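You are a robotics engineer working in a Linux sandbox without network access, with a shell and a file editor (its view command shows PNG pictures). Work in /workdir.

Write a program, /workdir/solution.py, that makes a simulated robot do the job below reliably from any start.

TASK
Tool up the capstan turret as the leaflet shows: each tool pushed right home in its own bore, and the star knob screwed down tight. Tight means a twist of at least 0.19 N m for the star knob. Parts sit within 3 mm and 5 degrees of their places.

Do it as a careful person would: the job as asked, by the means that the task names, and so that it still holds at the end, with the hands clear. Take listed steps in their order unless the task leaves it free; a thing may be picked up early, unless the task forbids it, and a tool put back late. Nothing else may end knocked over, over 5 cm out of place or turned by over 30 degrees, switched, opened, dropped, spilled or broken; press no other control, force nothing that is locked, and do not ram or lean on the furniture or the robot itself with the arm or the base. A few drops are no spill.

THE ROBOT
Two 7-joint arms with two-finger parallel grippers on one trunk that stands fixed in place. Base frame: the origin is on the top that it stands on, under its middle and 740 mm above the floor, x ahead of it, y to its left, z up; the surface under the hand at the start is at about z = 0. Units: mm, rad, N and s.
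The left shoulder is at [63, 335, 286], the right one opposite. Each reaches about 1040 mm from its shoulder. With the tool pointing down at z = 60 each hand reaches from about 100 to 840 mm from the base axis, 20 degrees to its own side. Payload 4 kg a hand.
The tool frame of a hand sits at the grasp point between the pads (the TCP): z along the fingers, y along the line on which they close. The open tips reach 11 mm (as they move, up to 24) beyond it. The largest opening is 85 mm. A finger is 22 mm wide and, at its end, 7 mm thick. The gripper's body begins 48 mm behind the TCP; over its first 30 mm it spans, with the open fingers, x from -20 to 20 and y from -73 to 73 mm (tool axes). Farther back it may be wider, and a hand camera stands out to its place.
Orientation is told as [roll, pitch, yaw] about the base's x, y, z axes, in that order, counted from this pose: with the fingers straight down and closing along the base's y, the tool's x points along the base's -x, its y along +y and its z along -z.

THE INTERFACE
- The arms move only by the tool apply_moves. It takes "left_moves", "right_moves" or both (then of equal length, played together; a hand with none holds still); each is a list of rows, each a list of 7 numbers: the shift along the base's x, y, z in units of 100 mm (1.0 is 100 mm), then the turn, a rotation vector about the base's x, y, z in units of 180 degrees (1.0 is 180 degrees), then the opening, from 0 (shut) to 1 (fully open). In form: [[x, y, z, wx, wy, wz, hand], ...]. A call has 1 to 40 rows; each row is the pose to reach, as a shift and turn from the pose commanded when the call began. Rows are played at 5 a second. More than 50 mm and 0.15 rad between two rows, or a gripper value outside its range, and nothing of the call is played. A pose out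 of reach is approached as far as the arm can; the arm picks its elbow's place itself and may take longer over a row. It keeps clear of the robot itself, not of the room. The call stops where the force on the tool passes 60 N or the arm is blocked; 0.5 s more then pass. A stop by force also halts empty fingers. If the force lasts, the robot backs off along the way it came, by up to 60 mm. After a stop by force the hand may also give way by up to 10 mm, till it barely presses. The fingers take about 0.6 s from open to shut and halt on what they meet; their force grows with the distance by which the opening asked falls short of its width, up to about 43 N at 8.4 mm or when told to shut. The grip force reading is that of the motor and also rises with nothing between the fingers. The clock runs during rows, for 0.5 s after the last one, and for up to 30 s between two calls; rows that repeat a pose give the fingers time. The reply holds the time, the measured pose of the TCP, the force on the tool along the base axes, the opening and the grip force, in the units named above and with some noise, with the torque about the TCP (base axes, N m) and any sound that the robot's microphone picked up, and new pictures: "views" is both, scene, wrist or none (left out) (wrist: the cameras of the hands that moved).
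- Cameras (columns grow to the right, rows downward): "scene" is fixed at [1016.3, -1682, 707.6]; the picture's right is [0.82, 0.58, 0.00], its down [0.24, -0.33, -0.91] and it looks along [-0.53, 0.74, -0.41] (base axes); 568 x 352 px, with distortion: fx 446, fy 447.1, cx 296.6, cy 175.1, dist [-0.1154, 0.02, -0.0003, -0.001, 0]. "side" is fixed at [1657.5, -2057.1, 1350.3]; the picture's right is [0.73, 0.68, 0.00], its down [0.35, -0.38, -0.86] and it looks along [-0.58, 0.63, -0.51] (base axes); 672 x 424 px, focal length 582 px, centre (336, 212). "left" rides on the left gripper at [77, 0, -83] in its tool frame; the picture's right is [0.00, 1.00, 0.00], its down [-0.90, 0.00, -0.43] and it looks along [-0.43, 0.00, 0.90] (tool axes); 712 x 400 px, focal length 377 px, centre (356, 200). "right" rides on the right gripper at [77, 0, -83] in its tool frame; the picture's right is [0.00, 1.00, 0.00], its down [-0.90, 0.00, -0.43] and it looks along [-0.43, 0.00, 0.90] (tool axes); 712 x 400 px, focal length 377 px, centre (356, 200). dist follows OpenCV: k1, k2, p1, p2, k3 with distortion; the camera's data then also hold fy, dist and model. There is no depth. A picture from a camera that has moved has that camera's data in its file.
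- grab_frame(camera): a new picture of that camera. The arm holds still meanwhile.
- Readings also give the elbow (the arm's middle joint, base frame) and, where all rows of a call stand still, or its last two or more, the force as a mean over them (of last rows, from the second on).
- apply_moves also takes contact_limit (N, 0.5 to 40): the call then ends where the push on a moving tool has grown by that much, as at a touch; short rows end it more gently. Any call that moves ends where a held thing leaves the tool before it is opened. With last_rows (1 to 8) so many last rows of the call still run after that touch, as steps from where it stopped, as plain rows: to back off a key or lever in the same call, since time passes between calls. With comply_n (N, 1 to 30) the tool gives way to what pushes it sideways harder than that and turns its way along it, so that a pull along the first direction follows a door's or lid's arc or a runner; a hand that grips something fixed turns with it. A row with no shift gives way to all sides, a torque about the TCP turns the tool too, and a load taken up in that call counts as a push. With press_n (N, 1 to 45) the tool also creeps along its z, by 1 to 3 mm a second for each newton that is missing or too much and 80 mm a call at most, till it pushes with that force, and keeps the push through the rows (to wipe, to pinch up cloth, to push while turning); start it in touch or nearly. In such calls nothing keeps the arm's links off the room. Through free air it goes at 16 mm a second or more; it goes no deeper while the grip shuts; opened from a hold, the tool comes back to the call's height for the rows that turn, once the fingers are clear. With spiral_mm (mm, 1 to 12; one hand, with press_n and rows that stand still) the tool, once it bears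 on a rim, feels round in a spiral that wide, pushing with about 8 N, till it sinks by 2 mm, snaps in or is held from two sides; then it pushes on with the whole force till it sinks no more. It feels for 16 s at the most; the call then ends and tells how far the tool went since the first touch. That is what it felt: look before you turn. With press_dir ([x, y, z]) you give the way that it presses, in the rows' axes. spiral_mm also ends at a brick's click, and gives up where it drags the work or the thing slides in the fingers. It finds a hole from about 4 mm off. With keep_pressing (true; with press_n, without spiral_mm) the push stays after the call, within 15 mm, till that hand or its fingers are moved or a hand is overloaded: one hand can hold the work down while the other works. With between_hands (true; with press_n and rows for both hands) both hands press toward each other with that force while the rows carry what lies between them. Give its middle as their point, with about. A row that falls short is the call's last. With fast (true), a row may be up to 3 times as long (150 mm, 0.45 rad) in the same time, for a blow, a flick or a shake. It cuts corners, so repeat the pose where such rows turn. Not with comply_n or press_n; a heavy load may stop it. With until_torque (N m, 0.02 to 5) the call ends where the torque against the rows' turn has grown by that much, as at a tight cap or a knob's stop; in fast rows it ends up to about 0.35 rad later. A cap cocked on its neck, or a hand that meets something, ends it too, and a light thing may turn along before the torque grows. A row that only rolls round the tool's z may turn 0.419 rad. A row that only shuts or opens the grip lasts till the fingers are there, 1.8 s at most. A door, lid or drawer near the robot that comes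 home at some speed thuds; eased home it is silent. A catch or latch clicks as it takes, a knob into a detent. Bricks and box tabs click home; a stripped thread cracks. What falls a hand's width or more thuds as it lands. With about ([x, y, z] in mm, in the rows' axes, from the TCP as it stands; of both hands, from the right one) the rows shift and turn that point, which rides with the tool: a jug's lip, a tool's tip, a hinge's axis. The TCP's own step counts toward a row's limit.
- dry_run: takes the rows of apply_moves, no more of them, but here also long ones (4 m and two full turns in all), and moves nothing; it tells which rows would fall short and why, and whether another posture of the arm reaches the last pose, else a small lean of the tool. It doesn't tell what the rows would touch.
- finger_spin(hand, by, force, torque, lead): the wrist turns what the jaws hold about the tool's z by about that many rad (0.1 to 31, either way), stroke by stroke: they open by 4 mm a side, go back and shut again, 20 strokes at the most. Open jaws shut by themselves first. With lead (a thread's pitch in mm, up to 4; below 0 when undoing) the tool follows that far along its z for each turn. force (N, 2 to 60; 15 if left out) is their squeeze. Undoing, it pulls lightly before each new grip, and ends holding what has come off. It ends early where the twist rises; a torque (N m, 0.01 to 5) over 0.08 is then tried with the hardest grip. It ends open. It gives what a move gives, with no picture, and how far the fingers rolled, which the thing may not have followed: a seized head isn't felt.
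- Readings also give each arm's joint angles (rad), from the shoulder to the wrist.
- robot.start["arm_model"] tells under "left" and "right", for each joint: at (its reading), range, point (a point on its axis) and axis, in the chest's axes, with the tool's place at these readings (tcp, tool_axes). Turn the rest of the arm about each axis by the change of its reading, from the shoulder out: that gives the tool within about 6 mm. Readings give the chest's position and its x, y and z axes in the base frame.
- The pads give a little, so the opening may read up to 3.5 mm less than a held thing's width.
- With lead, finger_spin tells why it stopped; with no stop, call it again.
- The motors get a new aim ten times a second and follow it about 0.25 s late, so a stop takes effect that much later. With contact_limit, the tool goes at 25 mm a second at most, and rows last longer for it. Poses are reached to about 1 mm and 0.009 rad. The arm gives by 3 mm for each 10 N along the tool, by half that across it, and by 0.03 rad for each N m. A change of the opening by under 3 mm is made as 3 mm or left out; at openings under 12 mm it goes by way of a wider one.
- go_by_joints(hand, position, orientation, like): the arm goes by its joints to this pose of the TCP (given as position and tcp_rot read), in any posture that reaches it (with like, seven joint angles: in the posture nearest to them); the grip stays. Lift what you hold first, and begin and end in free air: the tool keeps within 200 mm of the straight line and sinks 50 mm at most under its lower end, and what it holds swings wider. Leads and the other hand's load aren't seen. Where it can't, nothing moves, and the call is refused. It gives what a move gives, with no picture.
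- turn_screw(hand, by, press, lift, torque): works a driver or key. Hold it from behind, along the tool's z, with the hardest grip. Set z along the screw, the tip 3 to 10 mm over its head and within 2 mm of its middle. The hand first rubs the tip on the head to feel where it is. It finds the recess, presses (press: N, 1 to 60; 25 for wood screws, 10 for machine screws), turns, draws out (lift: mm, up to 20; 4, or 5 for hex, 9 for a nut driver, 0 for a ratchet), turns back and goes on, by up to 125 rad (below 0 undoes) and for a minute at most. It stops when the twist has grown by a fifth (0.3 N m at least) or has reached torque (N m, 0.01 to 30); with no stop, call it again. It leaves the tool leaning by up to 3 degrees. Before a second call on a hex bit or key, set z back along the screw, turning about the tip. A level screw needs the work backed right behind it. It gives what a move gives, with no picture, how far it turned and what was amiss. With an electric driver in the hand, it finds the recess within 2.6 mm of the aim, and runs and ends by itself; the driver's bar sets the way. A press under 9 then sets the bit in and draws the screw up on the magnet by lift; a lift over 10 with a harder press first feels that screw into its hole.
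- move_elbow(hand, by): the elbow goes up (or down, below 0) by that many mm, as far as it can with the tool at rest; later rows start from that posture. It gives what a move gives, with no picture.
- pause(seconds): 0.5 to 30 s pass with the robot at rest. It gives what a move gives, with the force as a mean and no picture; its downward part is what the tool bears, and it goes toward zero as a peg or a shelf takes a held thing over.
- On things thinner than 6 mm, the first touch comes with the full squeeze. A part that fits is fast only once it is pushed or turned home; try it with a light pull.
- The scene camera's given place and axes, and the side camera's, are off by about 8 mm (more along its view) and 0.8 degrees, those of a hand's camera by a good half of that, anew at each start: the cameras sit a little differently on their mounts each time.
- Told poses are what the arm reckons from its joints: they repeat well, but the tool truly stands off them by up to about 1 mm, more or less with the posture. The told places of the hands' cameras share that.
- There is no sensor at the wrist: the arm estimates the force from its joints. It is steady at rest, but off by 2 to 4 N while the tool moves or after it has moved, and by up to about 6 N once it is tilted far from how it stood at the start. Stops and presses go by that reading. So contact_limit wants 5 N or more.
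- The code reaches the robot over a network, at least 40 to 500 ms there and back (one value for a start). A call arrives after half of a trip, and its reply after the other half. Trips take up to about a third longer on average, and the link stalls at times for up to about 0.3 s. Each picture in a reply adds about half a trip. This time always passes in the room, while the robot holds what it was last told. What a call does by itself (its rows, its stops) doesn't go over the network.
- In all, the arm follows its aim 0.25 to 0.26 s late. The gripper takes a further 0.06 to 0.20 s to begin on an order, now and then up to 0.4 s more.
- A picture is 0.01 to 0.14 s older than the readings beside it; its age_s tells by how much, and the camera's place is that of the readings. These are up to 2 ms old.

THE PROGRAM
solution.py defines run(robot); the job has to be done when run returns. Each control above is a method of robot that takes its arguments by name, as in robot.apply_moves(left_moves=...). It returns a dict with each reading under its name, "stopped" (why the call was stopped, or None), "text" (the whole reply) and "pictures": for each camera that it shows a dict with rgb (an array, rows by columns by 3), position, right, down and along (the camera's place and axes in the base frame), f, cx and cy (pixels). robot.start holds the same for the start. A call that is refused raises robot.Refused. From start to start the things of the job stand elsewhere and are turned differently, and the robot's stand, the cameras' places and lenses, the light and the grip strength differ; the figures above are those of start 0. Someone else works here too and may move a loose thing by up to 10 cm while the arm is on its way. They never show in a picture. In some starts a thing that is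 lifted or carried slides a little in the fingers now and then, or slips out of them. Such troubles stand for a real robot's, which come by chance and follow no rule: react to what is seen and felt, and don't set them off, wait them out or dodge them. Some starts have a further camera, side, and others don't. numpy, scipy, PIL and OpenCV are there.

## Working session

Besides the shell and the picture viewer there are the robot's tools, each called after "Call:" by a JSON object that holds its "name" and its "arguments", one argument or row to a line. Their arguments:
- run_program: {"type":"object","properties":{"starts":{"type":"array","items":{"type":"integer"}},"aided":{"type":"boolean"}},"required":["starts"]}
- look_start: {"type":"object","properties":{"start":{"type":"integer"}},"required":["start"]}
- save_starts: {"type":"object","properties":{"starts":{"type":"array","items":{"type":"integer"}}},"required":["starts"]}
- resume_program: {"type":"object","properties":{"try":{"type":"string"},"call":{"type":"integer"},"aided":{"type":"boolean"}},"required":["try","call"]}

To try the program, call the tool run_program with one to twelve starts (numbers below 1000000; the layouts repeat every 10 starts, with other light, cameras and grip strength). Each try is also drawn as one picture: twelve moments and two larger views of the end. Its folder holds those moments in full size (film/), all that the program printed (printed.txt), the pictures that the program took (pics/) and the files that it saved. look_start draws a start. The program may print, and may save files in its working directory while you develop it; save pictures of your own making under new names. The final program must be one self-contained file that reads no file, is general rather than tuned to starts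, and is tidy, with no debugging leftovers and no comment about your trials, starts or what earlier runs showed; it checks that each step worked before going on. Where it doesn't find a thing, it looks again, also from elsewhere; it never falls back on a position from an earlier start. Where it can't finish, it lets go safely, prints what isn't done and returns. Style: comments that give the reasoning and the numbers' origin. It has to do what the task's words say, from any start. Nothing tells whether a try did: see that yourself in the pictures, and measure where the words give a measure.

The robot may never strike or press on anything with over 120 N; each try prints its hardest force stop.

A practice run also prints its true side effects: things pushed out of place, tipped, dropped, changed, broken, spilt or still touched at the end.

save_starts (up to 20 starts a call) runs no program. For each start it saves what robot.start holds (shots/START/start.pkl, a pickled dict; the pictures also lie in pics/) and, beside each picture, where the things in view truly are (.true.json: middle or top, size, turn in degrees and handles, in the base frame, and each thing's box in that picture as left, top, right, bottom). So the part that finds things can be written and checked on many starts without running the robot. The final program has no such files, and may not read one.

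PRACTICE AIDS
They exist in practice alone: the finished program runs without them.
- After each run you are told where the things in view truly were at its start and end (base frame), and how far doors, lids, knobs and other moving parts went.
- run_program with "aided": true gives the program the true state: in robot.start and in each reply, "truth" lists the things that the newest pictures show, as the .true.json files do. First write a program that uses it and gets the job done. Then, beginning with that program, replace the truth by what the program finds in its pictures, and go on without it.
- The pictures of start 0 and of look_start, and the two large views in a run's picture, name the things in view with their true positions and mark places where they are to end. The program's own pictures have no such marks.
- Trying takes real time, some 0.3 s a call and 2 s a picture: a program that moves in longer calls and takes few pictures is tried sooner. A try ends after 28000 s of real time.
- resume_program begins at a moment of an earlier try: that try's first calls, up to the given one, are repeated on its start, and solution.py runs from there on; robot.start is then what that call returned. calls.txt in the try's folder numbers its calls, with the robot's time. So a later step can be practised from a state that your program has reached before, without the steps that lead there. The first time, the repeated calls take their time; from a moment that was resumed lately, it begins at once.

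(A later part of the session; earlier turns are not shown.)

```bash
cd /workdir && cat src/h_plan.py src/i_hands.py
```

```text
# ------------------------------------------------------------------- planning
# A grasp is the frame of the held thing in the hand's tool frame.

HOVER = 85.0  # lifts what is held over the clutter
SLACK = 10.0  # how much wider than a thing the fingers are as they come and go
READY = 20.0  # the shank's end waits this far from the turret, where the camera sees past its edge
FORK = 76.0  # the fingers' opening for hauling the turret
GIVE = 14.0  # how far the arm lags behind its command under the 20 N that this takes

Plan = namedtuple("Plan", "grasp path posture goal")


def width_of(name):
    return STAR_FLATS + 1 if name == KNOB else 2 * TOOLS[name].radius


def working_balls(name):
    """The hand, both shut on this thing and as far open as it gets beside it."""
    shut, wide = hand_balls(width_of(name)), hand_balls(width_of(name) + SLACK)
    return np.vstack([wide, shut[shut[:, 2] > finger_tip(width_of(name)) - 6]])


def leaning(hands):
    return np.arccos(np.clip(-hands[..., 2, 2], -1, 1))


def grasps(name, frame, anyhow=False):
    """Ways to hold a thing that is at this frame, with their costs. The hand may
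    tip about the line on which it closes; the pads hold all the same. anyhow:
    also those that will only do to bring it out of a corner, or to turn it over."""
    pitches = np.arange(-60, 61, 12) if anyhow else np.arange(-48, 49, 8)
    if name in TOOLS:
        # The pads must stay 9 mm clear of the shoulder, for the fingers' links
        # to pass the turret. The camera has to be on the shank's side to watch it.
        places = [s for s in (20, 25, 30) if s <= TOOLS[name].body - 8]
        options = (places, (7, 10, 13, 16), pitches, np.arange(-24, 25, 12), [0])
        if anyhow:
            options = ([6, 13, *places], (5, 8, 13), pitches, np.arange(-27, 28, 9), (0, 180))
        s, depth, pitch, roll, yaw = (v.ravel() for v in np.meshgrid(*options))
        base = along(frame[:3, 3], frame[:3, 0]) @ pose(np.outer(s, X), about(X, np.radians(roll)))
        costs = np.abs(s - 20) / 10 + ((16 - depth) / 7) ** 2 + (roll / 24) ** 2 + yaw / 180
    else:
        options = ((6, 9, 12) if anyhow else (8, 12), pitches, np.arange(0, 360, 30))
        depth, pitch, yaw = (v.ravel() for v in np.meshgrid(*options))
        upward = about(X, np.pi * (frame[2, 2] < 0))  # the star is the same either way up
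        base = frame @ pose(STAR_MIDDLE * Z, upward @ about(Z, np.radians(yaw)))
        # Across the knob's flats each pad lies on two lobes; across its tips on one.
        costs, yaw = (depth.max() - depth) / 3 + 3 * (yaw % 60 == 0), 0 * yaw
    axes, tip = about(Y, np.radians(pitch)) @ about(Z, np.radians(yaw)) @ FINGERS_DOWN, finger_tip(width_of(name))
    if anyhow:  # only the pads' lower corners, 11 mm off their middle, need reach so deep
        corners = np.outer(-11 * np.clip(2 * axes[:, 2, 0], -1, 1), X) + tip * Z
        hands = base @ pose(np.outer(-depth, Z), axes) @ pose(-corners)
    else:
        hands = base @ pose(axes=axes) @ pose(np.outer(depth - tip, Z))
    return inverse(hands) @ frame, costs + (pitch / 25) ** 2


def descents(hands):
    """Paths from above down to these poses, along the plane of the pads."""
    across = hands[..., :3, 1]
    up = unit(Z - across * across[..., 2:])
    return np.stack([shifted(hands, up * height) for height in (HOVER, 40, 15, 0)], -3)


def insertions(hands, seats):
    """Down before the bore, in along it, and up again."""
    back = seats[..., :3, 0] * (SHANK_LENGTH + READY)
    halfway = shifted(hands, back / 2)[..., None, :, :]
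    return np.concatenate([descents(shifted(hands, back)), halfway, descents(hands)[..., ::-1, :, :]], -3)


def screwings(hands, _):
    """Down onto the stud, with room for the strokes of the wrist to either side."""
    strokes = hands[..., None, :, :] @ pose(axes=about(Z, np.array([0, -0.5, -1, 0, 0.5, 1])))
    paths = np.concatenate([descents(shifted(hands, (STUD_TOP - HEX_TOP + READY) * Z)), strokes], -3)
    return np.where(leaning(hands)[..., None, None, None] < 0.06, paths, pose(1e4 * Z))


def set_downs(hands, _):
    return np.concatenate([descents(shifted(hands, 10 * Z)), hands[..., None, :, :]], -3)


# Where a held thing may go: its frames there, their costs, and paths(hands, frames).
# Each path begins with a descent; its pose number ENTRY is where the fine work starts.
Goals = namedtuple("Goals", "frames costs paths")
ENTRY = 3


def rolled(name, frames, costs, paths):
    """Goals for a tool at these frames. A round one may have rolled any way; the
    knurler's wheels are best level at once, else it is turned in its bore later."""
    rolls = np.radians(np.arange(0, 360, 12) if name == KNURLER else np.arange(-48, 49, 12))
    off = np.abs(wrap(rolls, np.pi)) * (name == KNURLER)
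    frames = frames[:, None] @ pose(axes=about(X, rolls))
    return Goals(frames.reshape(-1, 4, 4), np.add.outer(costs, 4 * (off > 0.01) + 3 * off).ravel(), paths)


def bore_goals(turret, name):
    return rolled(name, seat(turret, name)[None], [0], insertions)


def rest_goals(arm, name, spots, costs, solids):
    """Ways to lie at these spots, such that the plainest grasp can take it again."""
    frames = pose(spots[:, None], about(Z, np.arange(12) * np.pi / 6)).reshape(-1, 4, 4)
    held, plain = grasps(name, pose())
    paths = descents(shifted(frames, 8 * Z) @ inverse(held[plain.argmin()]))
    costs = np.repeat(costs, 12) + arm.rate(paths, solids, working_balls(name), 0)[0]
    best = np.argsort(costs)[:min(np.isfinite(costs).sum(), 36)]
    if name == KNOB:
        return Goals(frames[best], costs[best], set_downs)
    return rolled(name, frames[best], costs[best], set_downs)


def righting_goals(spots, costs):
    """For a knob that lies on its back: on its edge and leaning toward the hub, it topples the right way."""
    spins, leans = about(Z, np.arange(12) * np.pi / 6), np.radians([45, 55, 65])
    axes = spins[:, None, None] @ about(Y, leans)[:, None] @ about(Z, np.arange(6) * np.pi / 3)
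    frames = pose(spots[:, None, None, None] + (STAR_R + 2) * Z, axes) @ pose(-STAR_MIDDLE * Z)
    costs = costs[:, None, None, None] + np.zeros(axes.shape[:-2]) + 5 * leans[:, None]
    return Goals(frames.reshape(-1, 4, 4), costs.ravel(), set_downs)


def stud_goals(turret):
    spins = np.arange(12) * np.pi / 6
    return Goals(turret @ pose(HEX_TOP * Z, about(Z, spins)), 0 * spins, screwings)


def pair(arm, name, held, costs, goals, solids, per_radian=0.0):
    """The best of these grasps for bringing a thing to one of the goals, as
    the plan at that goal. None if there is none. per_radian: the cost of turning the wrist for it."""
    hands = goals.frames @ inverse(held)[:, None]
    # A rolled hand dips one finger, which is worse than a tipped one.
    rough = costs[:, None] + goals.costs + leaning(hands) ** 2 + (hands[..., 2, 1] / 0.4) ** 2
    rough[(leaning(hands) > 1.35) | (np.abs(hands[..., 2, 1]) > 0.5)] = np.inf
    order = np.argsort(rough, axis=None)[:min(np.isfinite(rough).sum(), 3000)]
    for first in range(0, len(order), 150):
        i, j = np.unravel_index(order[first:first + 150], rough.shape)
        paths = goals.paths(hands[i, j], goals.frames[j])
        cost, q = arm.rate(paths, solids, working_balls(name), 2)
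        k = np.argmin(cost + rough[i, j] + per_radian * np.abs(q - arm.joints)[:, 6])
        if np.isfinite(cost[k]):
            return Plan(held[i[k]], paths[k], q[k], goals.frames[j[k]])
    return None


def plan_pick(arm, name, frame, goals, solids):
    """How to pick a part up so that it can be brought to one of the goals."""
    held, costs = grasps(name, frame, anyhow=goals.paths is set_downs)
    paths = descents(frame @ inverse(held))
    cost, q = arm.rate(paths, solids, working_balls(name), 1.5)
    some = np.argsort(cost + costs)[:min(np.isfinite(cost).sum(), 400)]
    found = pair(arm, name, held[some], (cost + costs)[some], goals, solids)
    if found is None:
        return None
    k = np.abs(held - found.grasp).sum((1, 2)).argmin()
    return Plan(held[k], paths[k], q[k], found.goal)


def plan_shove(arm, name, start, end, solids, riding):
    """How to take hold of a thing, move it straight to `end` and leave it
    there. The solids in `riding` go along with it."""
    held, costs = grasps(name, start)
    if name == KNOB:  # only its flats pass on a twist
        held, costs = held[costs < 3], costs[costs < 3]
    down, way = descents(start @ inverse(held)), between(start, end, 40, 0.2) @ inverse(held)[:, None]
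    paths = np.concatenate([down, way, descents(way[:, -1])[:, -2::-1]], 1)
    cost, q = arm.rate(paths, solids, working_balls(name), 1.5)
    cost[clearance(riding, down, working_balls(name)).min(1) < 3] = np.inf
    k = np.argmin(cost + costs)
    return Plan(held[k], paths[k], q[k], end) if np.isfinite(cost[k]) else None


def plan_haul(arm, turret, shift, solids):
    """How to move the turret with the open fingers as a fork behind a corner of its
    hexagon. The pads alone would slide off it; so far apart, they also keep it from turning."""
    corners = [turret @ pose(axes=about(Z, (k + 0.5) * np.pi / 3)) for k in range(6)]
    corner = max(corners, key=lambda frame: frame[:3, 0] @ shift)
    touch = np.array([(FORK / 2 * np.sin(np.pi / 6) - HEX_FLAT) / np.cos(np.pi / 6), 0, HEX_TOP])
    pitch, yaw = (v.ravel() for v in np.meshgrid(np.radians(np.arange(8, 49, 4)), (0, np.pi)))
    # The pads' edges, 11 mm off their middle, meet the hexagon's rim 16 mm above their tips.
    hands = corner @ pose(touch, about(Y, pitch)) @ pose([-11, 0, finger_tip(FORK) - 16], about(Z, yaw) @ FINGERS_DOWN)
    first, last = shifted(hands, -6 * corner[:3, 0]), shifted(hands, shift + GIVE * unit(shift))
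    paths = np.concatenate([descents(first), last[:, None], descents(shifted(first, shift))[:, ::-1]], 1)
    cost, q = arm.rate(paths, solids, hand_balls(FORK), 3)
    k = np.argmin(cost + 2 * pitch)
    return Plan(inverse(hands[k]) @ turret, paths[k], q[k], shifted(turret, shift)) if np.isfinite(cost[k]) else None


def accessible(arm, name, turret, solids):
    """Whether the hand gets this part to its place, when tipped 24 degrees at most."""
    goals = bore_goals(turret, name) if name in TOOLS else stud_goals(turret)
    held, costs = grasps(name, seat(turret, name) if name in TOOLS else goals.frames[0])
    return pair(arm, name, held[costs < 1], costs[costs < 1], goals, solids) is not None


# A part may slip from the fingers at any time. The less it falls, the less it bounces and
# rolls, so it is carried slowly, just over the clutter, and round the turret where that can be.

MARGIN = 12.0  # to all that is passed, for a part may slide by some mm in the fingers


def skim(hands, solids, balls, margin):
    """How far the lowest point must be over the bench for these poses to be clear
    (infinite where no height will do), and the height of the TCP over that point."""
    depths = hands[:, 2, 3] - (place(hands, balls[:, :3])[..., 2] - balls[:, 3]).min(-1)
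    lifts = np.full(len(hands), np.inf)
    for lift in np.arange(CLUTTER_TOP + 1, 150, 12):
        rest = np.flatnonzero(np.isinf(lifts))
        if len(rest):
            lifted = shifted(hands[rest], np.outer(lift + depths[rest] - hands[rest, 2, 3], Z))
            lifts[rest[clearance(solids, lifted, balls, margin + 1) > margin]] = lift
    return lifts, depths


def direct_way(arm, start, end, posture):
    """Poses on the straight way, with the hand turning the way round that its joints allow."""
    across = arm.model.forward(np.linspace(arm.joints, posture, 30))[0][:, :2, 1]
    yaw = wrap(np.diff(np.arctan2(across[:, 1], across[:, 0]))).sum()
    shift, tilt = difference(start, pose(end[:3, 3], about(Z, -yaw) @ end[:3, :3]))
    # Ten more than the way needs leave room for going aside.
    t = np.linspace(0, 1, int(max(np.linalg.norm(shift) / 30, abs(yaw) / 0.25)) + 10)[:, None]
    return pose(start[:3, 3] + t * shift, about(Z, t[:, 0] * yaw) @ turn(t * tilt) @ start[:3, :3])


def plan_carry(arm, plan, solids, balls, peril):
    """Poses from where the hand is to the plan's entry, or None. peril(points)
    tells how bad it is to lose a part there, as mm of further fall."""
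    solids, ends = solids + [arm.column], []
    for rising in (descents(arm.aim)[-2::-1], plan.path[ENTRY::-1]):
        clear = np.append(clearance(solids, rising[:-1], balls) > MARGIN, True)
        ends.append(rising[clear.argmax()])
    # Each pose of the direct way may be moved aside; the cheapest chain is found stage by stage.
    steps = np.arange(-180, 181, 30)
    asides, direct = grid(steps, steps, 0), direct_way(arm, *ends, plan.posture)
    hands = shifted(direct[:, None], asides)
    risks = 30 * arm.model.postures(hands)[1].min(-1) + peril(hands[..., :3, 3])
    reached = np.isfinite(risks)
    risks[reached] += skim(hands[reached], solids, balls[::3], MARGIN + 6)[0]
    near = np.abs(asides - asides[:, None]).max(-1) <= 30
    chain, parents = [len(asides) // 2], []
    totals = np.where(asides.any(1), np.inf, 0)
    for before, now, risk in zip(hands, hands[1:], risks[1:]):
        lengths = np.linalg.norm(now[:, None, :2, 3] - before[:, :2, 3], axis=-1) + 10
        options = np.where(near, totals + lengths * np.minimum(risk, 1e4)[:, None], np.inf)
        parents.append(options.argmin(1))
        totals = options.min(1)
    for parent in parents[::-1]:
        chain.insert(0, parent[chain[0]])
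    aside = asides[chain]
    aside[1:-1] = (aside[:-2] + 2 * aside[1:-1] + aside[2:]) / 4  # rounds the corners
    way = through(shifted(direct, aside), 10, 0.1)
    lifts, depths = skim(way, solids, balls, MARGIN)
    if np.isinf(lifts).any():
        return None
    way[:, 2, 3] = maximum_filter1d(lifts + depths, 5)  # up before a thing, down only after it
    return [ends[0], *way, ends[1]] if clearance(solids, way, balls).min() > MARGIN / 2 else None


# ------------------------------------------------------------------- handling

TOUCH = 7.0  # N: a push that stands out from the arm's own error of 2 to 4 N
IN_VIEW = 0.4  # the support of a thing whose edges are where they should be


class Hands:
    """Taking hold of things, carrying them and letting them go."""

    def __init__(self, robot):
        self.arm, self.other = Arm(robot, "right"), Arm(robot, "left")
        self.scout = Scout(robot, self.arm, self.other)
        self.held = self.grasp = self.look = None
        self.keep_off = []  # places that the turret will need

    def balls(self):
        if not self.held:
            return hand_balls(OPEN)
        return np.vstack([hand_balls(width_of(self.held)), carried(part_balls(self.held), self.grasp)])

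    def begin(self, planner):
        """Make a plan and go to its start. The robot may turn down a pose that
        the model allows; that one is barred, and the plan is made again."""
        arm = self.arm
        for _ in range(8):
            plan = planner()
            if plan is None:
                break
            if arm.travel(plan.posture, plan.path[0], self.scout.solids() + [CLUTTER], self.balls()):
                arm.settle(plan.path[0])
                if arm.reaches(plan.path):
                    return plan
            arm.barred.append(plan.path[0])
        return None

    def gripping(self, name):
        """Whether the fingers stand at this part's width; the pads give by up to 3.5 mm."""
        return abs(self.arm.width - width_of(name)) < 5.5

    def rise(self):
        self.arm.reach(descents(self.arm.aim)[0])

    def close_on(self, name, frame, grasp):
        """From above a part, with open fingers: see that it is still there, and grip it."""
        arm, scout, picture = self.arm, self.scout, self.scout.shoot()
        found = fit(name, frame, [picture], [1.5, 1.5, 0.3, 0, 0, 0.02], (2.5, 1.5, 0.8),
                    scout.past_turret(frame))
        if found.support < IN_VIEW - 0.05 or np.linalg.norm(difference(frame, found.frame)[0]) > 3:
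            raise Trouble(f"the {name} is not where it was")
        hand = found.frame @ inverse(grasp)
        arm.grip(width_of(name) + SLACK)
        arm.move(descents(hand)[0])
        if arm.move(hand, 5, contact_limit=TOUCH + 3) and np.linalg.norm(difference(arm.pose, hand)[0]) > 2.5:
            raise Trouble(f"the fingers met something beside the {name}")
        arm.grip(0)
        if not self.gripping(name):
            arm.grip(width_of(name) + SLACK)
            raise Trouble(f"the fingers did not close on the {name} as they should")
        self.held, self.grasp = name, inverse(arm.pose) @ found.frame
        self.grasp[1, 3] = grasp[1, 3]  # the pads centre it

    def pick(self, name, goals):
        """Grip a loose part so that it can go to one of the goals. False if no grasp allows that."""
        scout, frame = self.scout, self.scout.loose[name]
        plan = self.begin(lambda: plan_pick(self.arm, name, frame, goals, scout.solids([name])))
        if plan is None:
            return False
        self.close_on(name, frame, plan.grasp)
        del scout.loose[name]
        self.look = scout.held_part(name, self.grasp, scout.shoot()).frame
        return True

    def watch(self, picture):
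        """Follow the held part if it has slid. One picture is unsure by a mm along
        its line of sight, so only a clear change from the first look counts."""
        found, points = self.scout.held_part(self.held, self.look, picture), part_balls(self.held)[:, :3]
        if not self.gripping(self.held) or found.support < IN_VIEW - 0.05:
            raise Trouble(f"the {self.held} has slipped")
        if np.linalg.norm(place(found.frame, points) - place(self.look, points), axis=1).mean() > 1.5:
            self.grasp, self.look = found.frame @ inverse(self.look) @ self.grasp, found.frame

    def carry(self, goals):
        """Bring the held part to the entry of one of the goals, and return the plan for that."""
        arm, scout, name = self.arm, self.scout, self.held

        def planner():
            return pair(arm, name, self.grasp[None], np.zeros(1), goals, scout.solids(), 0.2)

        plan = planner()
        way = plan and plan_carry(arm, plan, scout.solids(), self.balls(), scout.peril)
        if not (way and arm.reaches([*way[::len(way) // 30 + 1], *plan.path[ENTRY:]])):
            if plan:  # the arm can't stay low: over everything, then
                self.rise()
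                plan, way = self.begin(planner), []
            if plan is None:
                raise Trouble(f"the {name} can't be brought to its place as it is held")
        # The limit lies over what turning the hand adds to the reading, and under what shifts the turret.
        if stopped := arm.move([*way, plan.path[ENTRY]], 10, contact_limit=2 * TOUCH):
            scout.turret_sure &= arm.width < 3
            raise Trouble(f"the {name} did not get to its place ({stopped})")
        return plan

    def let_go(self):
        name, self.held = self.held, None
        self.arm.grip(max(self.arm.width + 2, width_of(name)) + SLACK - 2)
        self.rise()
        self.arm.grip(OPEN)

    def resting_places(self, name, frame, above=3):
        """For a part that is at this frame, goals a little above free spots; the rest of the way down is felt."""
        scout = self.scout
        spots = scout.free_spots(name, [scout.turret[:3, 3], *self.keep_off])
        if not len(spots):
            raise Trouble(f"there is no room to lay the {name} down")
        costs = np.linalg.norm(spots - frame[:3, 3], axis=1) / 200
        if name == KNOB and frame[2, 2] < -0.5:
            return righting_goals(spots[np.argsort(costs)[:6]], np.sort(costs)[:6])
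        return rest_goals(self.arm, name, spots + above * Z, costs, scout.solids([name]))

    def lower(self, height):
        """Go down till the held part is felt to rest, slowly from this height on, and leave it there."""
        arm = self.arm
        if not arm.move(shifted(arm.aim, -max(height - 12, 0) * Z), 5, contact_limit=TOUCH):
            arm.move(shifted(arm.aim, -50 * Z), 1.3, contact_limit=TOUCH - 1)
        if arm.width < 3:
            raise Trouble(f"the {self.held} has slipped")
        self.scout.loose[self.held] = arm.pose @ self.grasp
        self.let_go()

    def lay_down(self, goals):
        self.carry(goals)
        self.lower(10)

    def move_aside(self, name):
        """Lay a loose part where it is out of the way and easy to take. False if the fingers can't get at it."""
        goals = self.resting_places(name, self.scout.loose[name])
        if not self.pick(name, goals):
            return False
        self.lay_down(goals)
        return True

    def take_hold(self, name, end, with_turret=False):
        """Grip a part on the turret, to move it to another frame."""
        scout, start = self.scout, self.scout.turret @ self.scout.mounted[name]
        solids = scout.solids([name, TURRET] if with_turret else [name])
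        riding = scout.solids([name]) if with_turret else []
        plan = self.begin(lambda: plan_shove(self.arm, name, start, end, solids, riding))
        if plan is None:
            raise Trouble(f"the fingers find no way to the {name}")
        self.close_on(name, start, plan.grasp)

    def recover(self):
        """After a step that failed: get the hand up, empty and open."""
        arm, name = self.arm, self.held
        arm.aim = arm.pose
        if name:  # fingers that have lost a thing may have halted half way
            arm.move(arm.aim, rest=3)
        if name and (arm.width < 3 or name in self.scout.mounted):
            self.scout.last_seen[name] = (arm.pose @ self.grasp)[:3, 3]
            self.held = None
            arm.grip(width_of(name) + SLACK)
        if not self.held:
            up = unit(descents(arm.aim)[0, :3, 3] - arm.aim[:3, 3])
            arm.move(shifted(arm.aim, up * np.clip(165 - arm.aim[2, 3], 0, HOVER)))
        else:
            try:
                self.watch(self.scout.shoot())
                self.lay_down(self.resting_places(name, arm.aim @ self.grasp, 8))
            except Trouble:
                if not self.held or arm.width < 3:
                    raise
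                self.lower(arm.pose[2, 3] - 45)  # wherever it is: better than to let it fall
        arm.grip(OPEN)
```

```bash
cd /workdir && cat src/d_hand.py src/e_camera.py; cat dev_log.py dev_slip.py ev.sh lg.sh build.py
```

```text
# --------------------------------------------------------------------- motion

OPEN = 85.0


class Arm:
    """One arm with its hand: what it was told, what it reads, and its moves."""

    def __init__(self, robot, side):
        self.robot, self.side, self.reply = robot, side, robot.start
        self.model = Kinematics(robot.start["arm_model"][side], robot.start["chest position"])
        self.column = Rod(self.model.shoulder * [1, 1, 0], self.model.shoulder + 50 * Z, LINK_R)
        self.aim, self.opening = self.pose, min(self.width, OPEN)
        self.barred = []  # poses that have turned out not to be usable

    def reading(self, name):
        return np.array(self.reply[f"{self.side}_{name}"], float)

    @property
    def pose(self):
        spin = Rotation.from_euler("xyz", self.reading("tcp_rot")).as_matrix()
        return pose(self.reading("position"), spin @ FINGERS_DOWN)

    @property
    def joints(self):
        return self.reading("joint angles")

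    @property
    def width(self):
        return float(self.reading("grip_width"))

    def solids(self):
        """This arm as an obstacle to the other one."""
        tcp, joints = self.model.forward(self.joints)
        tip = place(tcp, 24 * Z[None])[0]
        return [self.column, Rod(joints[1], joints[3], LINK_R), Rod(joints[3], joints[5], LINK_R),
                Rod(joints[5], tip, 100)]

    def rows(self, poses):
        rows, before = [], 0 * Z
        for t in poses:
            shift, spin = difference(self.aim, t)
            if np.linalg.norm(spin - before) > np.pi:  # past half a turn: keep on the same way round
                spin -= 2 * np.pi * unit(spin)
            rows.append([*(shift / 100).tolist(), *(spin / np.pi).tolist(), float(self.opening / OPEN)])
            before = spin
        return rows

    def call(self, control, **arguments):
        """Use a control after which the arm's own command is not known."""
        self.reply = getattr(self.robot, control)(**arguments)
        self.aim = self.pose
        return self.reply

    def reaches(self, path):
        return "would fall short" not in self.robot.dry_run(**{self.side + "_moves": self.rows(path)})["text"]

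    def move(self, way, step=25.0, rest=0, **options):
        """Go straight to a pose or through several, `step` mm to a row, and
        stay `rest` rows. Returns why the arm stopped early, if it did."""
        way = [self.aim, *np.reshape(way, (-1, 4, 4))]
        poses = [*through(way, step, min(0.12, step / 100)), *way[-1:] * rest]
        for first in range(0, len(poses), 26):  # so many rows turn by less than half a turn
            part = poses[first:first + 26]
            self.call("apply_moves", **{self.side + "_moves": self.rows(part)}, **options)
            if self.reply["stopped"] or "press_n" in options:
                return self.reply["stopped"]
            self.aim = part[-1]
        return None

    def reach(self, goal, step=25.0):
        """A move through free air that has to arrive."""
        for _ in range(2):  # the command may be some mm off the reading after a touch
            stopped = self.move(goal, step)
            shift, spin = difference(self.pose, goal)
            if stopped:
                break
            if np.linalg.norm(shift) < 2.5 and np.linalg.norm(spin) < 0.03:
                return
            self.aim = self.pose
        raise Trouble(f"the hand did not get where it should ({stopped or 'out of reach'})")

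    def settle(self, goal):
        """Reach a pose, then take out what the readings show to be left."""
        for _ in range(3):
            self.reach(goal)
            self.aim = self.pose
            shift, spin = difference(self.aim, goal)
            if np.linalg.norm(shift) < 0.3 and np.linalg.norm(spin) < 0.003:
                break

    def grip(self, opening):
        self.opening = float(np.clip(opening, 0, OPEN))
        self.move(self.aim)

    def _gap(self, a, b, solids, balls):
        """The least gap along the straight way between two postures."""
        q = np.linspace(a, b, int(np.abs(b - a).max() / 0.06) + 2)
        tcp, joints = self.model.forward(q)
        links = min(solid.distance(arm_balls(joints)).min() for solid in solids) - LINK_R
        return min(links, clearance(solids + [self.column], tcp, balls).min())

    def route(self, goal, solids, balls):
        """Postures that lead to the goal, straight if that is clear, else over
        postures in the free space before the shoulder."""
        start = self.joints
        # The ends themselves may lie closer to things than the way should.
        need = min(25.0, *(self._gap(q, q, solids, balls) - 6 for q in (start, goal)))
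        if self._gap(start, goal, solids, balls) >= need:
            return [goal]
        for share in (0.35, 0.7, 1.0):
            # Joints 2 to 6 of a hand that hangs 400 mm out and 330 mm up.
            raised = np.array([0, 0.27, 0, 1.5, 0, 1.37, 0]) * self.model.signs
            blend = np.array([0, 1, 1, 1, 1, 1, 0]) * share
            a, b = (q + blend * (raised - q) for q in (start, goal))
            for way in ([(a + b) / 2], [a, b]):
                way = [start, *way, goal]
                if all(self._gap(p, q, solids, balls) >= need for p, q in zip(way, way[1:])):
                    return way[1:]
        return None

    def travel(self, posture, goal, solids, balls):
        """Go to the pose `goal` in this posture, in short legs that keep the arm
        close to the way that was checked. False where there is no way."""
        route, way = self.route(posture, solids, balls), [self.joints]
        for q in route or []:
            legs = int(np.abs((q - way[-1]) / [0.8, 0.5, 0.8, 0.8, 1.0, 1.0, 3.2]).max()) + 1
            way += list(np.linspace(way[-1], q, legs + 1)[1:])
        for q in way[1:]:
            t = goal if q is way[-1] else self.model.forward(q)[0]
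            angles = Rotation.from_matrix(t[:3, :3] @ FINGERS_DOWN).as_euler("xyz")
            try:
                self.call("go_by_joints", hand=self.side, position=t[:3, 3].tolist(),
                          orientation=angles.tolist(), like=q.tolist())
            except self.robot.Refused:  # the robot is warier of itself than this model
                return False
            if self.reply["stopped"]:
                raise Trouble(f"the arm stopped on its way ({self.reply['stopped']})")
        return route is not None

    def rate(self, paths, solids, balls, need):
        """For paths of poses (n, steps, 4, 4): a cost, infinite where the arm
        can't follow or comes within `need` mm of a solid, and the first posture."""
        q, cost = self.model.follow(paths)
        for barred in self.barred:
            shift, axes = np.moveaxis(paths[:, 0, :3, 3] - barred[:3, 3], -1, 0), paths[:, 0, :3, :3]
            cost[(np.linalg.norm(shift, axis=0) < 25) & (np.linalg.norm(axes - barred[:3, :3], axis=(1, 2)) < 0.2)] = np.inf
        tall = [solid for solid in solids if solid.tall]
        some = np.flatnonzero(np.isfinite(cost).any(1))
        if len(some):
            gap = clearance(solids + [self.column], paths[some], balls).min(1)
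            cost[some] += np.where(gap >= need, 12 / (np.maximum(gap, need) + 4), np.inf)[:, None]
        fine = np.isfinite(cost)
        if fine.any():
            links = arm_balls(self.model.forward(q[fine][:, [0, -1]])[1])
            gap = np.min([solid.distance(links).min((-1, -2)) for solid in tall], 0) - LINK_R
            cost[fine] += np.where(gap > 10, 12 / np.maximum(gap, 10), np.inf)
        best = np.arange(len(cost)), cost.argmin(1)
        return cost[best], q[best][:, 0]


# ------------------------------------------------------------------- pictures

class Camera:
    """The hand's camera. It sits some mm off its told place, anew at each
    start; `mount` is that shift and turn, in the camera's own axes."""

    def __init__(self, data):
        self.f, self.centre = data["f"], np.array([data["cx"], data["cy"]]) - 0.5
        self.size = np.array(data["rgb"].shape[1::-1])
        self.mount = np.zeros(6)
        self.cast = self.level = None  # the bench's hue and brightness, as last seen

    def pixels(self, local):
        return local[..., :2] / np.maximum(local[..., 2:], 1) * self.f + self.centre

    def shows(self, pixels, border=4):
        """Inside the picture, and not where the open fingers reach into its lowest part."""
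        u, v = np.moveaxis(pixels / self.size, -1, 0)
        inside = ((pixels > border) & (pixels < self.size - border)).all(-1)
        return inside & ((v < 0.63) | (np.abs(u - 0.5) < 0.1))


def soft(x):
    return 0.5 + 0.5 * np.tanh(x)


# Hues as (log red/green, log blue/green), counted from the bench's hue, which takes
# out the colour cast. Each lies along a line, from where it shines to where it
# is deepest, and has a spread about that.
HUES = {"bench": ((0, 0), (0, -0.02), 0.05), "grey": ((0.16, 0.03), (0.13, 0.09), 0.06),
        "wood": ((0.31, -0.16), (0.36, -0.24), 0.07), "red": ((0.9, 0.08), (1.3, -0.03), 0.16),
        "yellow": ((0.26, -0.7), (0.36, -1.4), 0.13), "blue": ((-0.13, 0.55), (-0.35, 0.7), 0.15),
        "green": ((-0.42, -0.3), (-0.73, -0.48), 0.12), "orange": ((0.63, -0.35), (0.86, -0.95), 0.11)}


def odds_of(hues, first, last, spread):
    hues, line = hues - np.float32(first), np.float32(last) - np.float32(first)
    off = hues - np.clip(hues @ line / (line @ line), 0, 1)[..., None] * line
    return 1 / (1 + (off ** 2).sum(-1) / spread ** 2) ** 3


class Picture:
    def __init__(self, data, camera, screens):
        self.camera, self.rgb = camera, data["rgb"]
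        self.told = pose(data["position"], turn(Rotation.from_matrix(
            np.transpose([data["right"], data["down"], data["along"]])).as_rotvec()))
        rgb = cv2.GaussianBlur(self.rgb.astype(np.float32), (0, 0), 0.9)
        log = np.log(rgb + 12)  # the offset keeps the grain of black things from showing as hue
        hue, bright = log[..., [0, 2]] - log[..., 1:2], rgb.mean(-1)
        if camera.cast is None:  # the bench is the greenest large thing in an overview
            camera.cast = np.median(hue[hue[..., 0] < np.percentile(hue[..., 0], 15)], axis=0)
        for _ in range(2):
            bench = np.linalg.norm(hue - camera.cast, axis=-1) < 0.07
            if bench.mean() > 0.04 or camera.level is None:
                camera.cast, camera.level = np.median(hue[bench], axis=0), np.median(bright[bench])
        odds = {name: odds_of(hue - camera.cast, *line) for name, line in HUES.items()}
        total, bright = sum(odds.values()), bright / camera.level
        kinds = {name: value / total for name, value in odds.items()}
        grey = np.maximum(kinds["grey"], soft((0.35 - bright) / 0.08))  # black has no hue
        kinds |= {"grey": grey, "plain": kinds["grey"] + kinds["wood"],
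                  "ground": np.minimum(kinds["bench"] + kinds["wood"], 1 - grey),
                  "brass": kinds["yellow"] + kinds["orange"] + kinds["wood"],
                  "wood": kinds["wood"] * soft((bright - 0.85) / 0.15),
                  "white": grey * soft((bright - 1.15) / 0.2),
                  "light": grey * soft((bright - 0.7) / 0.2),
                  "dark": grey * soft((1.0 - bright) / 0.25)}
        self.kinds = {name: np.uint8(255 * value) for name, value in kinds.items()}
        # For edges, hue counts double: steel on the bench hardly differs in brightness.
        self.tone = (2 * rgb - rgb.mean(-1, keepdims=True)) / np.float32(camera.level)
        self.open = np.ones(camera.size[::-1] // 8 + 1, bool)
        self.screen(screens)

    def screen(self, solids):
        """Leave out, in blocks of 8 pixels, where these tall things hide the bench."""
        v, u = np.indices(self.open.shape) * 8 + 3.5
        rays = np.dstack([(np.dstack([u, v]) - self.camera.centre) / self.camera.f, u * 0 + 1])
        frame = self.frame()
        rays = rays @ frame[:3, :3].T
        ground = frame[:3, 3] + rays * frame[2, 3] / np.maximum(-rays[..., 2:], 0.1)
        self.open &= in_sight(frame[:3, 3], ground, solids, np.arange(10, 500, 30))

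    def shows(self, pixels):
        u, v = np.moveaxis(np.clip(pixels, 0, self.camera.size - 1).astype(int), -1, 0)
        return self.camera.shows(pixels) & self.open[v // 8, u // 8]

    def frame(self, mount=None):
        return nudged(self.told, self.camera.mount if mount is None else mount)

    def pixels(self, points, mount=None):
        frame = self.frame(mount)
        return self.camera.pixels((points - frame[:3, 3]) @ frame[:3, :3])

    def sample(self, kind, points):
        """How much each point looks like this kind of surface, and whether it is in view."""
        pixels = self.pixels(points)
        u, v = np.moveaxis(np.clip(np.rint(pixels), 0, self.camera.size - 1).astype(int), -1, 0)
        return self.kinds[kind][v, u] / np.float32(255), self.shows(pixels)

    @cached_property
    def edge_maps(self):
        """For 12 directions of the normal, how clear an edge lies near each pixel (0 to 255)."""
        across, down = (cv2.Sobel(self.tone, cv2.CV_32F, *order, scale=1 / 8) for order in ((1, 0), (0, 1)))
        xx, xy, yy = ((a * b).sum(-1) for a, b in ((across, across), (across, down), (down, down)))
        faint, maps = (0.06 * (np.linalg.norm(self.tone, axis=-1) + 0.5)) ** 2, []
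        for c, s, _ in heading(np.arange(12) * np.pi / 12).astype(np.float32):
            square = np.maximum(c * c * xx + 2 * c * s * xy + s * s * yy, 0)
            square = np.maximum(4 * square - 3 * (xx + yy), 0)  # nothing beyond 30 degrees off
            maps.append(np.uint8(255 * cv2.GaussianBlur(square / (square + faint), (0, 0), 1.0)))
        return np.stack(maps)

    def edginess(self, pixels, normals):
        u, v = np.moveaxis(np.clip(np.rint(pixels), 0, self.camera.size - 1).astype(int), -1, 0)
        direction = np.rint(np.arctan2(normals[:, 1], normals[:, 0]) * 12 / np.pi).astype(int) % 12
        return self.edge_maps[direction, v, u] / 255

    def edges(self, pixels, normals, reach):
        """How far along each normal the likeliest edge lies, and how clear it is (0 to 1)."""
        t = np.arange(-reach - 1.5, reach + 1.6, 0.25)
        line = 0
        for aside in (-1.5, 0, 1.5):  # three lines side by side, against the grain
            at = np.float32((pixels + aside * normals[:, ::-1] * [1, -1])[:, None]
                            + t[:, None] * normals[:, None])
            line = line + cv2.remap(self.tone, at[..., 0], at[..., 1], cv2.INTER_CUBIC,
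                                    borderMode=cv2.BORDER_REPLICATE) / 3
        slope = np.linalg.norm(line[:, 4:] - line[:, :-4], axis=-1)
        before, at, after, t = slope[:, :-4], slope[:, 2:-2], slope[:, 4:], t[4:-4]
        clear = at ** 2 / (at ** 2 + (0.06 * (np.linalg.norm(line[:, 4:-4], axis=-1) + 0.5)) ** 2)
        clear *= (at >= slope[:, 1:-3]) & (at >= slope[:, 3:-1])
        best = np.arange(len(at)), np.argmax(clear * at ** 0.3 * np.exp(-0.5 * (t / reach) ** 2), 1)
        peak = (before - after)[best] / np.minimum((before - 2 * at + after)[best], -1e-6)
        return t[best[1]] + np.clip(peak, -1, 1) / 4, clear[best]


def in_sight(eyes, points, solids, steps=(25, 45, 70, 100, 140, 180, 230, 280)):
    """Whether the lines from the points to the eyes pass all the solids."""
    way = eyes - points
    length = np.linalg.norm(way, axis=-1, keepdims=True)
    free = np.ones(way.shape[:-1], bool)
    for step in steps:
        on_line = points + way * np.minimum(step / length, 1)
        for solid in solids:
            free &= solid.distance(on_line) > -0.1
    return free


def vantages(camera, target, distance):
    """Hand poses that have the target well in the picture, from all sides."""
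    ring = heading(np.arange(8) * np.pi / 4)
    sides = unit(np.vstack([Z, Z + 0.27 * ring, Z + 0.58 * ring, Z + ring]))
    leans = turn(0.35 * np.array([0 * X, X, -X, Y, -Y]))
    axes = (about(Z, np.arange(12) * np.pi / 6)[:, None] @ FINGERS_DOWN @ leans).reshape(-1, 3, 3)
    hands = pose(target + distance * sides[:, None] - axes @ LENS[:3, 3], axes).reshape(-1, 4, 4)
    u, v = (camera.pixels(place(inverse(hands @ LENS), target[None])[:, 0]) / camera.size).T
    return hands[(np.abs(u - 0.5) < 0.3) & (np.abs(v - 0.36) < 0.11)]


def lookouts():
    """Hand poses for an overview, higher than the leaflet."""
    spots = grid([200, 330, 460], np.arange(-950, 1, 135), 330)[:, None]
    return pose(spots, about(Z, np.arange(8) * np.pi / 4) @ FINGERS_DOWN).reshape(-1, 4, 4)


import pickle,time,traceback,functools,builtins
np.set_printoptions(suppress=True,precision=2,linewidth=200)
LOG=open('log.txt','w'); DEV={'n':0,'depth':0,'tag':'','truth':{},'job':None}
def now():
    j=DEV['job']; return j.arm.reply.get('time_s',0) if j else 0
def log(*a): LOG.write('%6.1f '%now()+' '*DEV['depth']+' '.join(str(x) for x in a)+'\n'); LOG.flush()
def print(*a): log('PRINT',*a)
def fr(t):
    if t is None: return None
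    return '%s rpy%s'%(t[:3,3].round(1),np.degrees(Rotation.from_matrix(t[:3,:3]).as_euler('xyz')).round(1))
def short(x):
    if isinstance(x,Plan): return 'Plan(grasp %s goal %s)'%(fr(pose(x.grasp[:3,3],FINGERS_DOWN@x.grasp[:3,:3])),fr(x.goal))
    if isinstance(x,Fit): return 'Fit(%.2f %s)'%(x.support,fr(x.frame))
    if isinstance(x,np.ndarray): return fr(x) if x.shape==(4,4) else (x.round(2) if x.size<8 else 'arr%s'%(x.shape,))
    if isinstance(x,(Goals,Picture)) or callable(x): return type(x).__name__
    if isinstance(x,(tuple,list)): return [short(v) for v in x] if len(x)<5 else 'list'
    if isinstance(x,(float,np.floating)): return round(float(x),3)
    return x
def trace(cls,name,enter=True):
    f=getattr(cls,name)
    @functools.wraps(f)
    def g(self,*a,**k):
        if enter: log('>',name,*[short(x) for x in a])
        old=DEV['tag']; DEV['tag']=name if enter else old; DEV['depth']+=1; t0=time.process_time()
        try: r=f(self,*a,**k)
        finally: DEV['depth']-=1; DEV['tag']=old
        if r is not None or not enter: log('<',name,short(r),'cpu %.1f'%(time.process_time()-t0))
        return r
    setattr(cls,name,g)
for n in 'close_on pick lay_down move_aside take_hold recover let_go'.split(): trace(Hands,n)
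trace(Hands,'begin',False); trace(Job,'room_wanted',False)
for n in 'prepare make_room aim_at insert push_home inspect fit_tool set_knob spin tighten put_back look_over'.split():
    if hasattr(Job,n): trace(Job,n)
for n in 'locate search refit_turret'.split(): trace(Scout,n)
for n in 'held_part turret_in mounted_part'.split(): trace(Scout,n,False)
_shoot=Scout.shoot
def shoot(self):
    r=self.robot.grab_frame(camera=self.arm.side); data=r['pictures'][self.arm.side]; j=DEV['job']
    for t in r.get('truth',[]): DEV['truth'][t['name']]=t
    rec=dict(data,truth=r.get('truth'),hand=self.arm.pose,q=self.arm.joints,mount=self.camera.mount,cast=self.camera.cast,level=self.camera.level,turret=self.turret,boards=self.boards,leaflets=self.leaflets,loose=dict(self.loose),mounted=dict(self.mounted),held=j.held,grasp=j.grasp)
    pickle.dump(rec,open('%03d_%s.pkl'%(DEV['n'],DEV['tag']),'wb'))
    log('pic',DEV['n'],*(['TRUTH',*[(t['name'][:8],t['centre'],t['yaw']) for t in r['truth'] if t['name'] in (j.held,'capstan turret')]] if j.held and r.get('truth') else [])); DEV['n']+=1
    return Picture(data,self.camera,self.screens())
Scout.shoot=shoot
_call=Arm.call
def call(self,control,**k):
    r=_call(self,control,**k); DEV['calls']=DEV.get('calls',0)+1
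    opts={a:b for a,b in k.items() if a in('contact_limit','press_n','spiral_mm','by','comply_n','until_torque')}
    if opts or r['stopped'] or DEV['tag'] in('tighten','close_on','make_room','put_back'):
        extra=[l for l in r['text'].split('truth')[0].split('\n') if l and not l.startswith(('left','right','chest','time'))]
        log(control,opts,'p',self.reading('position'),'F',self.reading('contact_force'),'T',self.reading('wrist_torque'),'w',self.width,'|',*extra)
    return r
Arm.call=call
_init=Job.__init__
def init(self,robot): _init(self,robot); DEV['job']=self
Job.__init__=init
_prep=Job.prepare
def prep(self):
    _prep(self); s=self.scout; log('turret',fr(s.turret),'mount',s.camera.mount*[1,1,1,100,100,100],'boards',[fr(b) for b in s.boards],'leaflet',[fr(b) for b in s.leaflets])
    for n,f in s.loose.items(): log('  ',n,fr(f))
Job.prepare=prep
_run=run
def run(robot):
    try: _run(robot)
    except Exception: log(traceback.format_exc()); raise
    finally: log('END cpu %.0f pics %d calls %d'%(time.process_time(),DEV['n'],DEV.get('calls',0)))
trace(Scout,'study',False); trace(Scout,'caught',False)
_pc=plan_carry
def plan_carry(*a):
    t0=time.process_time(); w=_pc(*a); log('carry way',w and len(w),w and 'z %.0f..%.0f'%(min(t[2,3] for t in w),max(t[2,3] for t in w)),'cpu %.1f'%(time.process_time()-t0)); return w
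_re=Arm.reaches
def reaches(self,path):
    r=_re(self,path)
    if not r: log('DRY RUN FAILS',len(path),self.robot.dry_run(**{self.side + "_moves": self.rows(path)})["text"][:400])
    return r
Arm.reaches=reaches
RNG=np.random.default_rng(int(time.time()*1000)%100000); DROPS={}
QUOTA=lambda n: 2 if n==KNOB else 1
_move=Arm.move
def move(self,way,step=25.0,rest=0,**o):
    j=DEV['job']; name=j and j.held
    if isinstance(way,list) and name and DEV['tag'] in('insert','set_knob','carry') and DEV.get('final') and DROPS.get(name,0)<QUOTA(name):
        DROPS[name]=DROPS.get(name,0)+1
        rows=through([self.aim,*way],10,0.1); k=int(len(rows)*RNG.uniform(0.75 if name==KNOB else 0.03,1))
        k=max(1,min(k,len(rows)-2)); r=_move(self,rows[:k],10.5,**o)
        if r: return r
        log('DROP',name,'row %d/%d'%(k,len(rows)),'at',middle(name,self.pose@j.grasp).round())
        self.opening=self.width+8; _move(self,rows[k:k+2],10.5,**o); _move(self,self.aim,rest=2); _move(self,shifted(self.aim,30*Z)); self.opening=0.; _move(self,self.aim,rest=5); DEV['dropped']=name
        return 'dev drop'
    return _move(self,way,step,rest,**o)
Arm.move=move
_carry=Hands.carry
def carry(self,goals):
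    DEV['final']=goals.paths is not set_downs; old=DEV['tag']; DEV['tag']='carry'
    try: return _carry(self,goals)
    finally: DEV['tag']=old
Hands.carry=carry
_sh=Scout.shoot
def sh(self):
    DEV['truth'].pop(DEV.get('dropped'),None); p=_sh(self); t=DEV['truth'].get(DEV.get('dropped'))
    if t: log('LANDED',t['name'],t['centre'],t['yaw']); DEV['dropped']=None
    return p
Scout.shoot=sh
_loc=Scout.locate
def loc(self,name):
    if DEV.setdefault('lost',{}).get(name,0)>=1: raise Trouble('dev: gave up on '+name)
    try: return _loc(self,name)
    except Trouble: DEV['lost'][name]=1; raise
Scout.locate=loc
#!/bin/bash
for d in runs/$1_*; do echo == $d; grep -h "DROP\|LANDED\|PRINT\|END\|DRY\|Error\|carry way None" $d/log.txt | grep -v "dev drop\|dev: gave" | sed 's/; trying again//; s/PRINT//; s/right hand would fall short//; s/stopped in row [0-9]* (right hand)//; s/; the commanded pose.*//' | cut -c1-130 | awk '{k=$0; sub(/^ *[0-9.]+ +/,"",k); c[k]++; if(c[k]<2) print}' | tr -s ' '; done
#!/bin/bash
# brief log of a run
grep -v "pic [0-9]*$" $1/log.txt | grep -v "> \(aim_at\|let_go\|pick\|close_on\|inspect\|insert\|push_home\)\|< \(pick\|aim_at\|turret_in\)\|apply_moves {} .* w [0-9.]* |$" | sed 's/the force on the tool changed.*//; s/apply_moves//; s/contact_limit/cl/; s/ cpu [0-9.]*$//' | cut -c1-${2:-170}
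import sys,glob
parts=[open(f).read() for f in sorted(glob.glob('/workdir/src/[a-z]_*.py'))]
extra=[open(f).read() for f in sys.argv[1:]]
open('/workdir/solution.py','w').write((''.join(parts)+'\n\n'.join(extra)).rstrip()+'\n')
```

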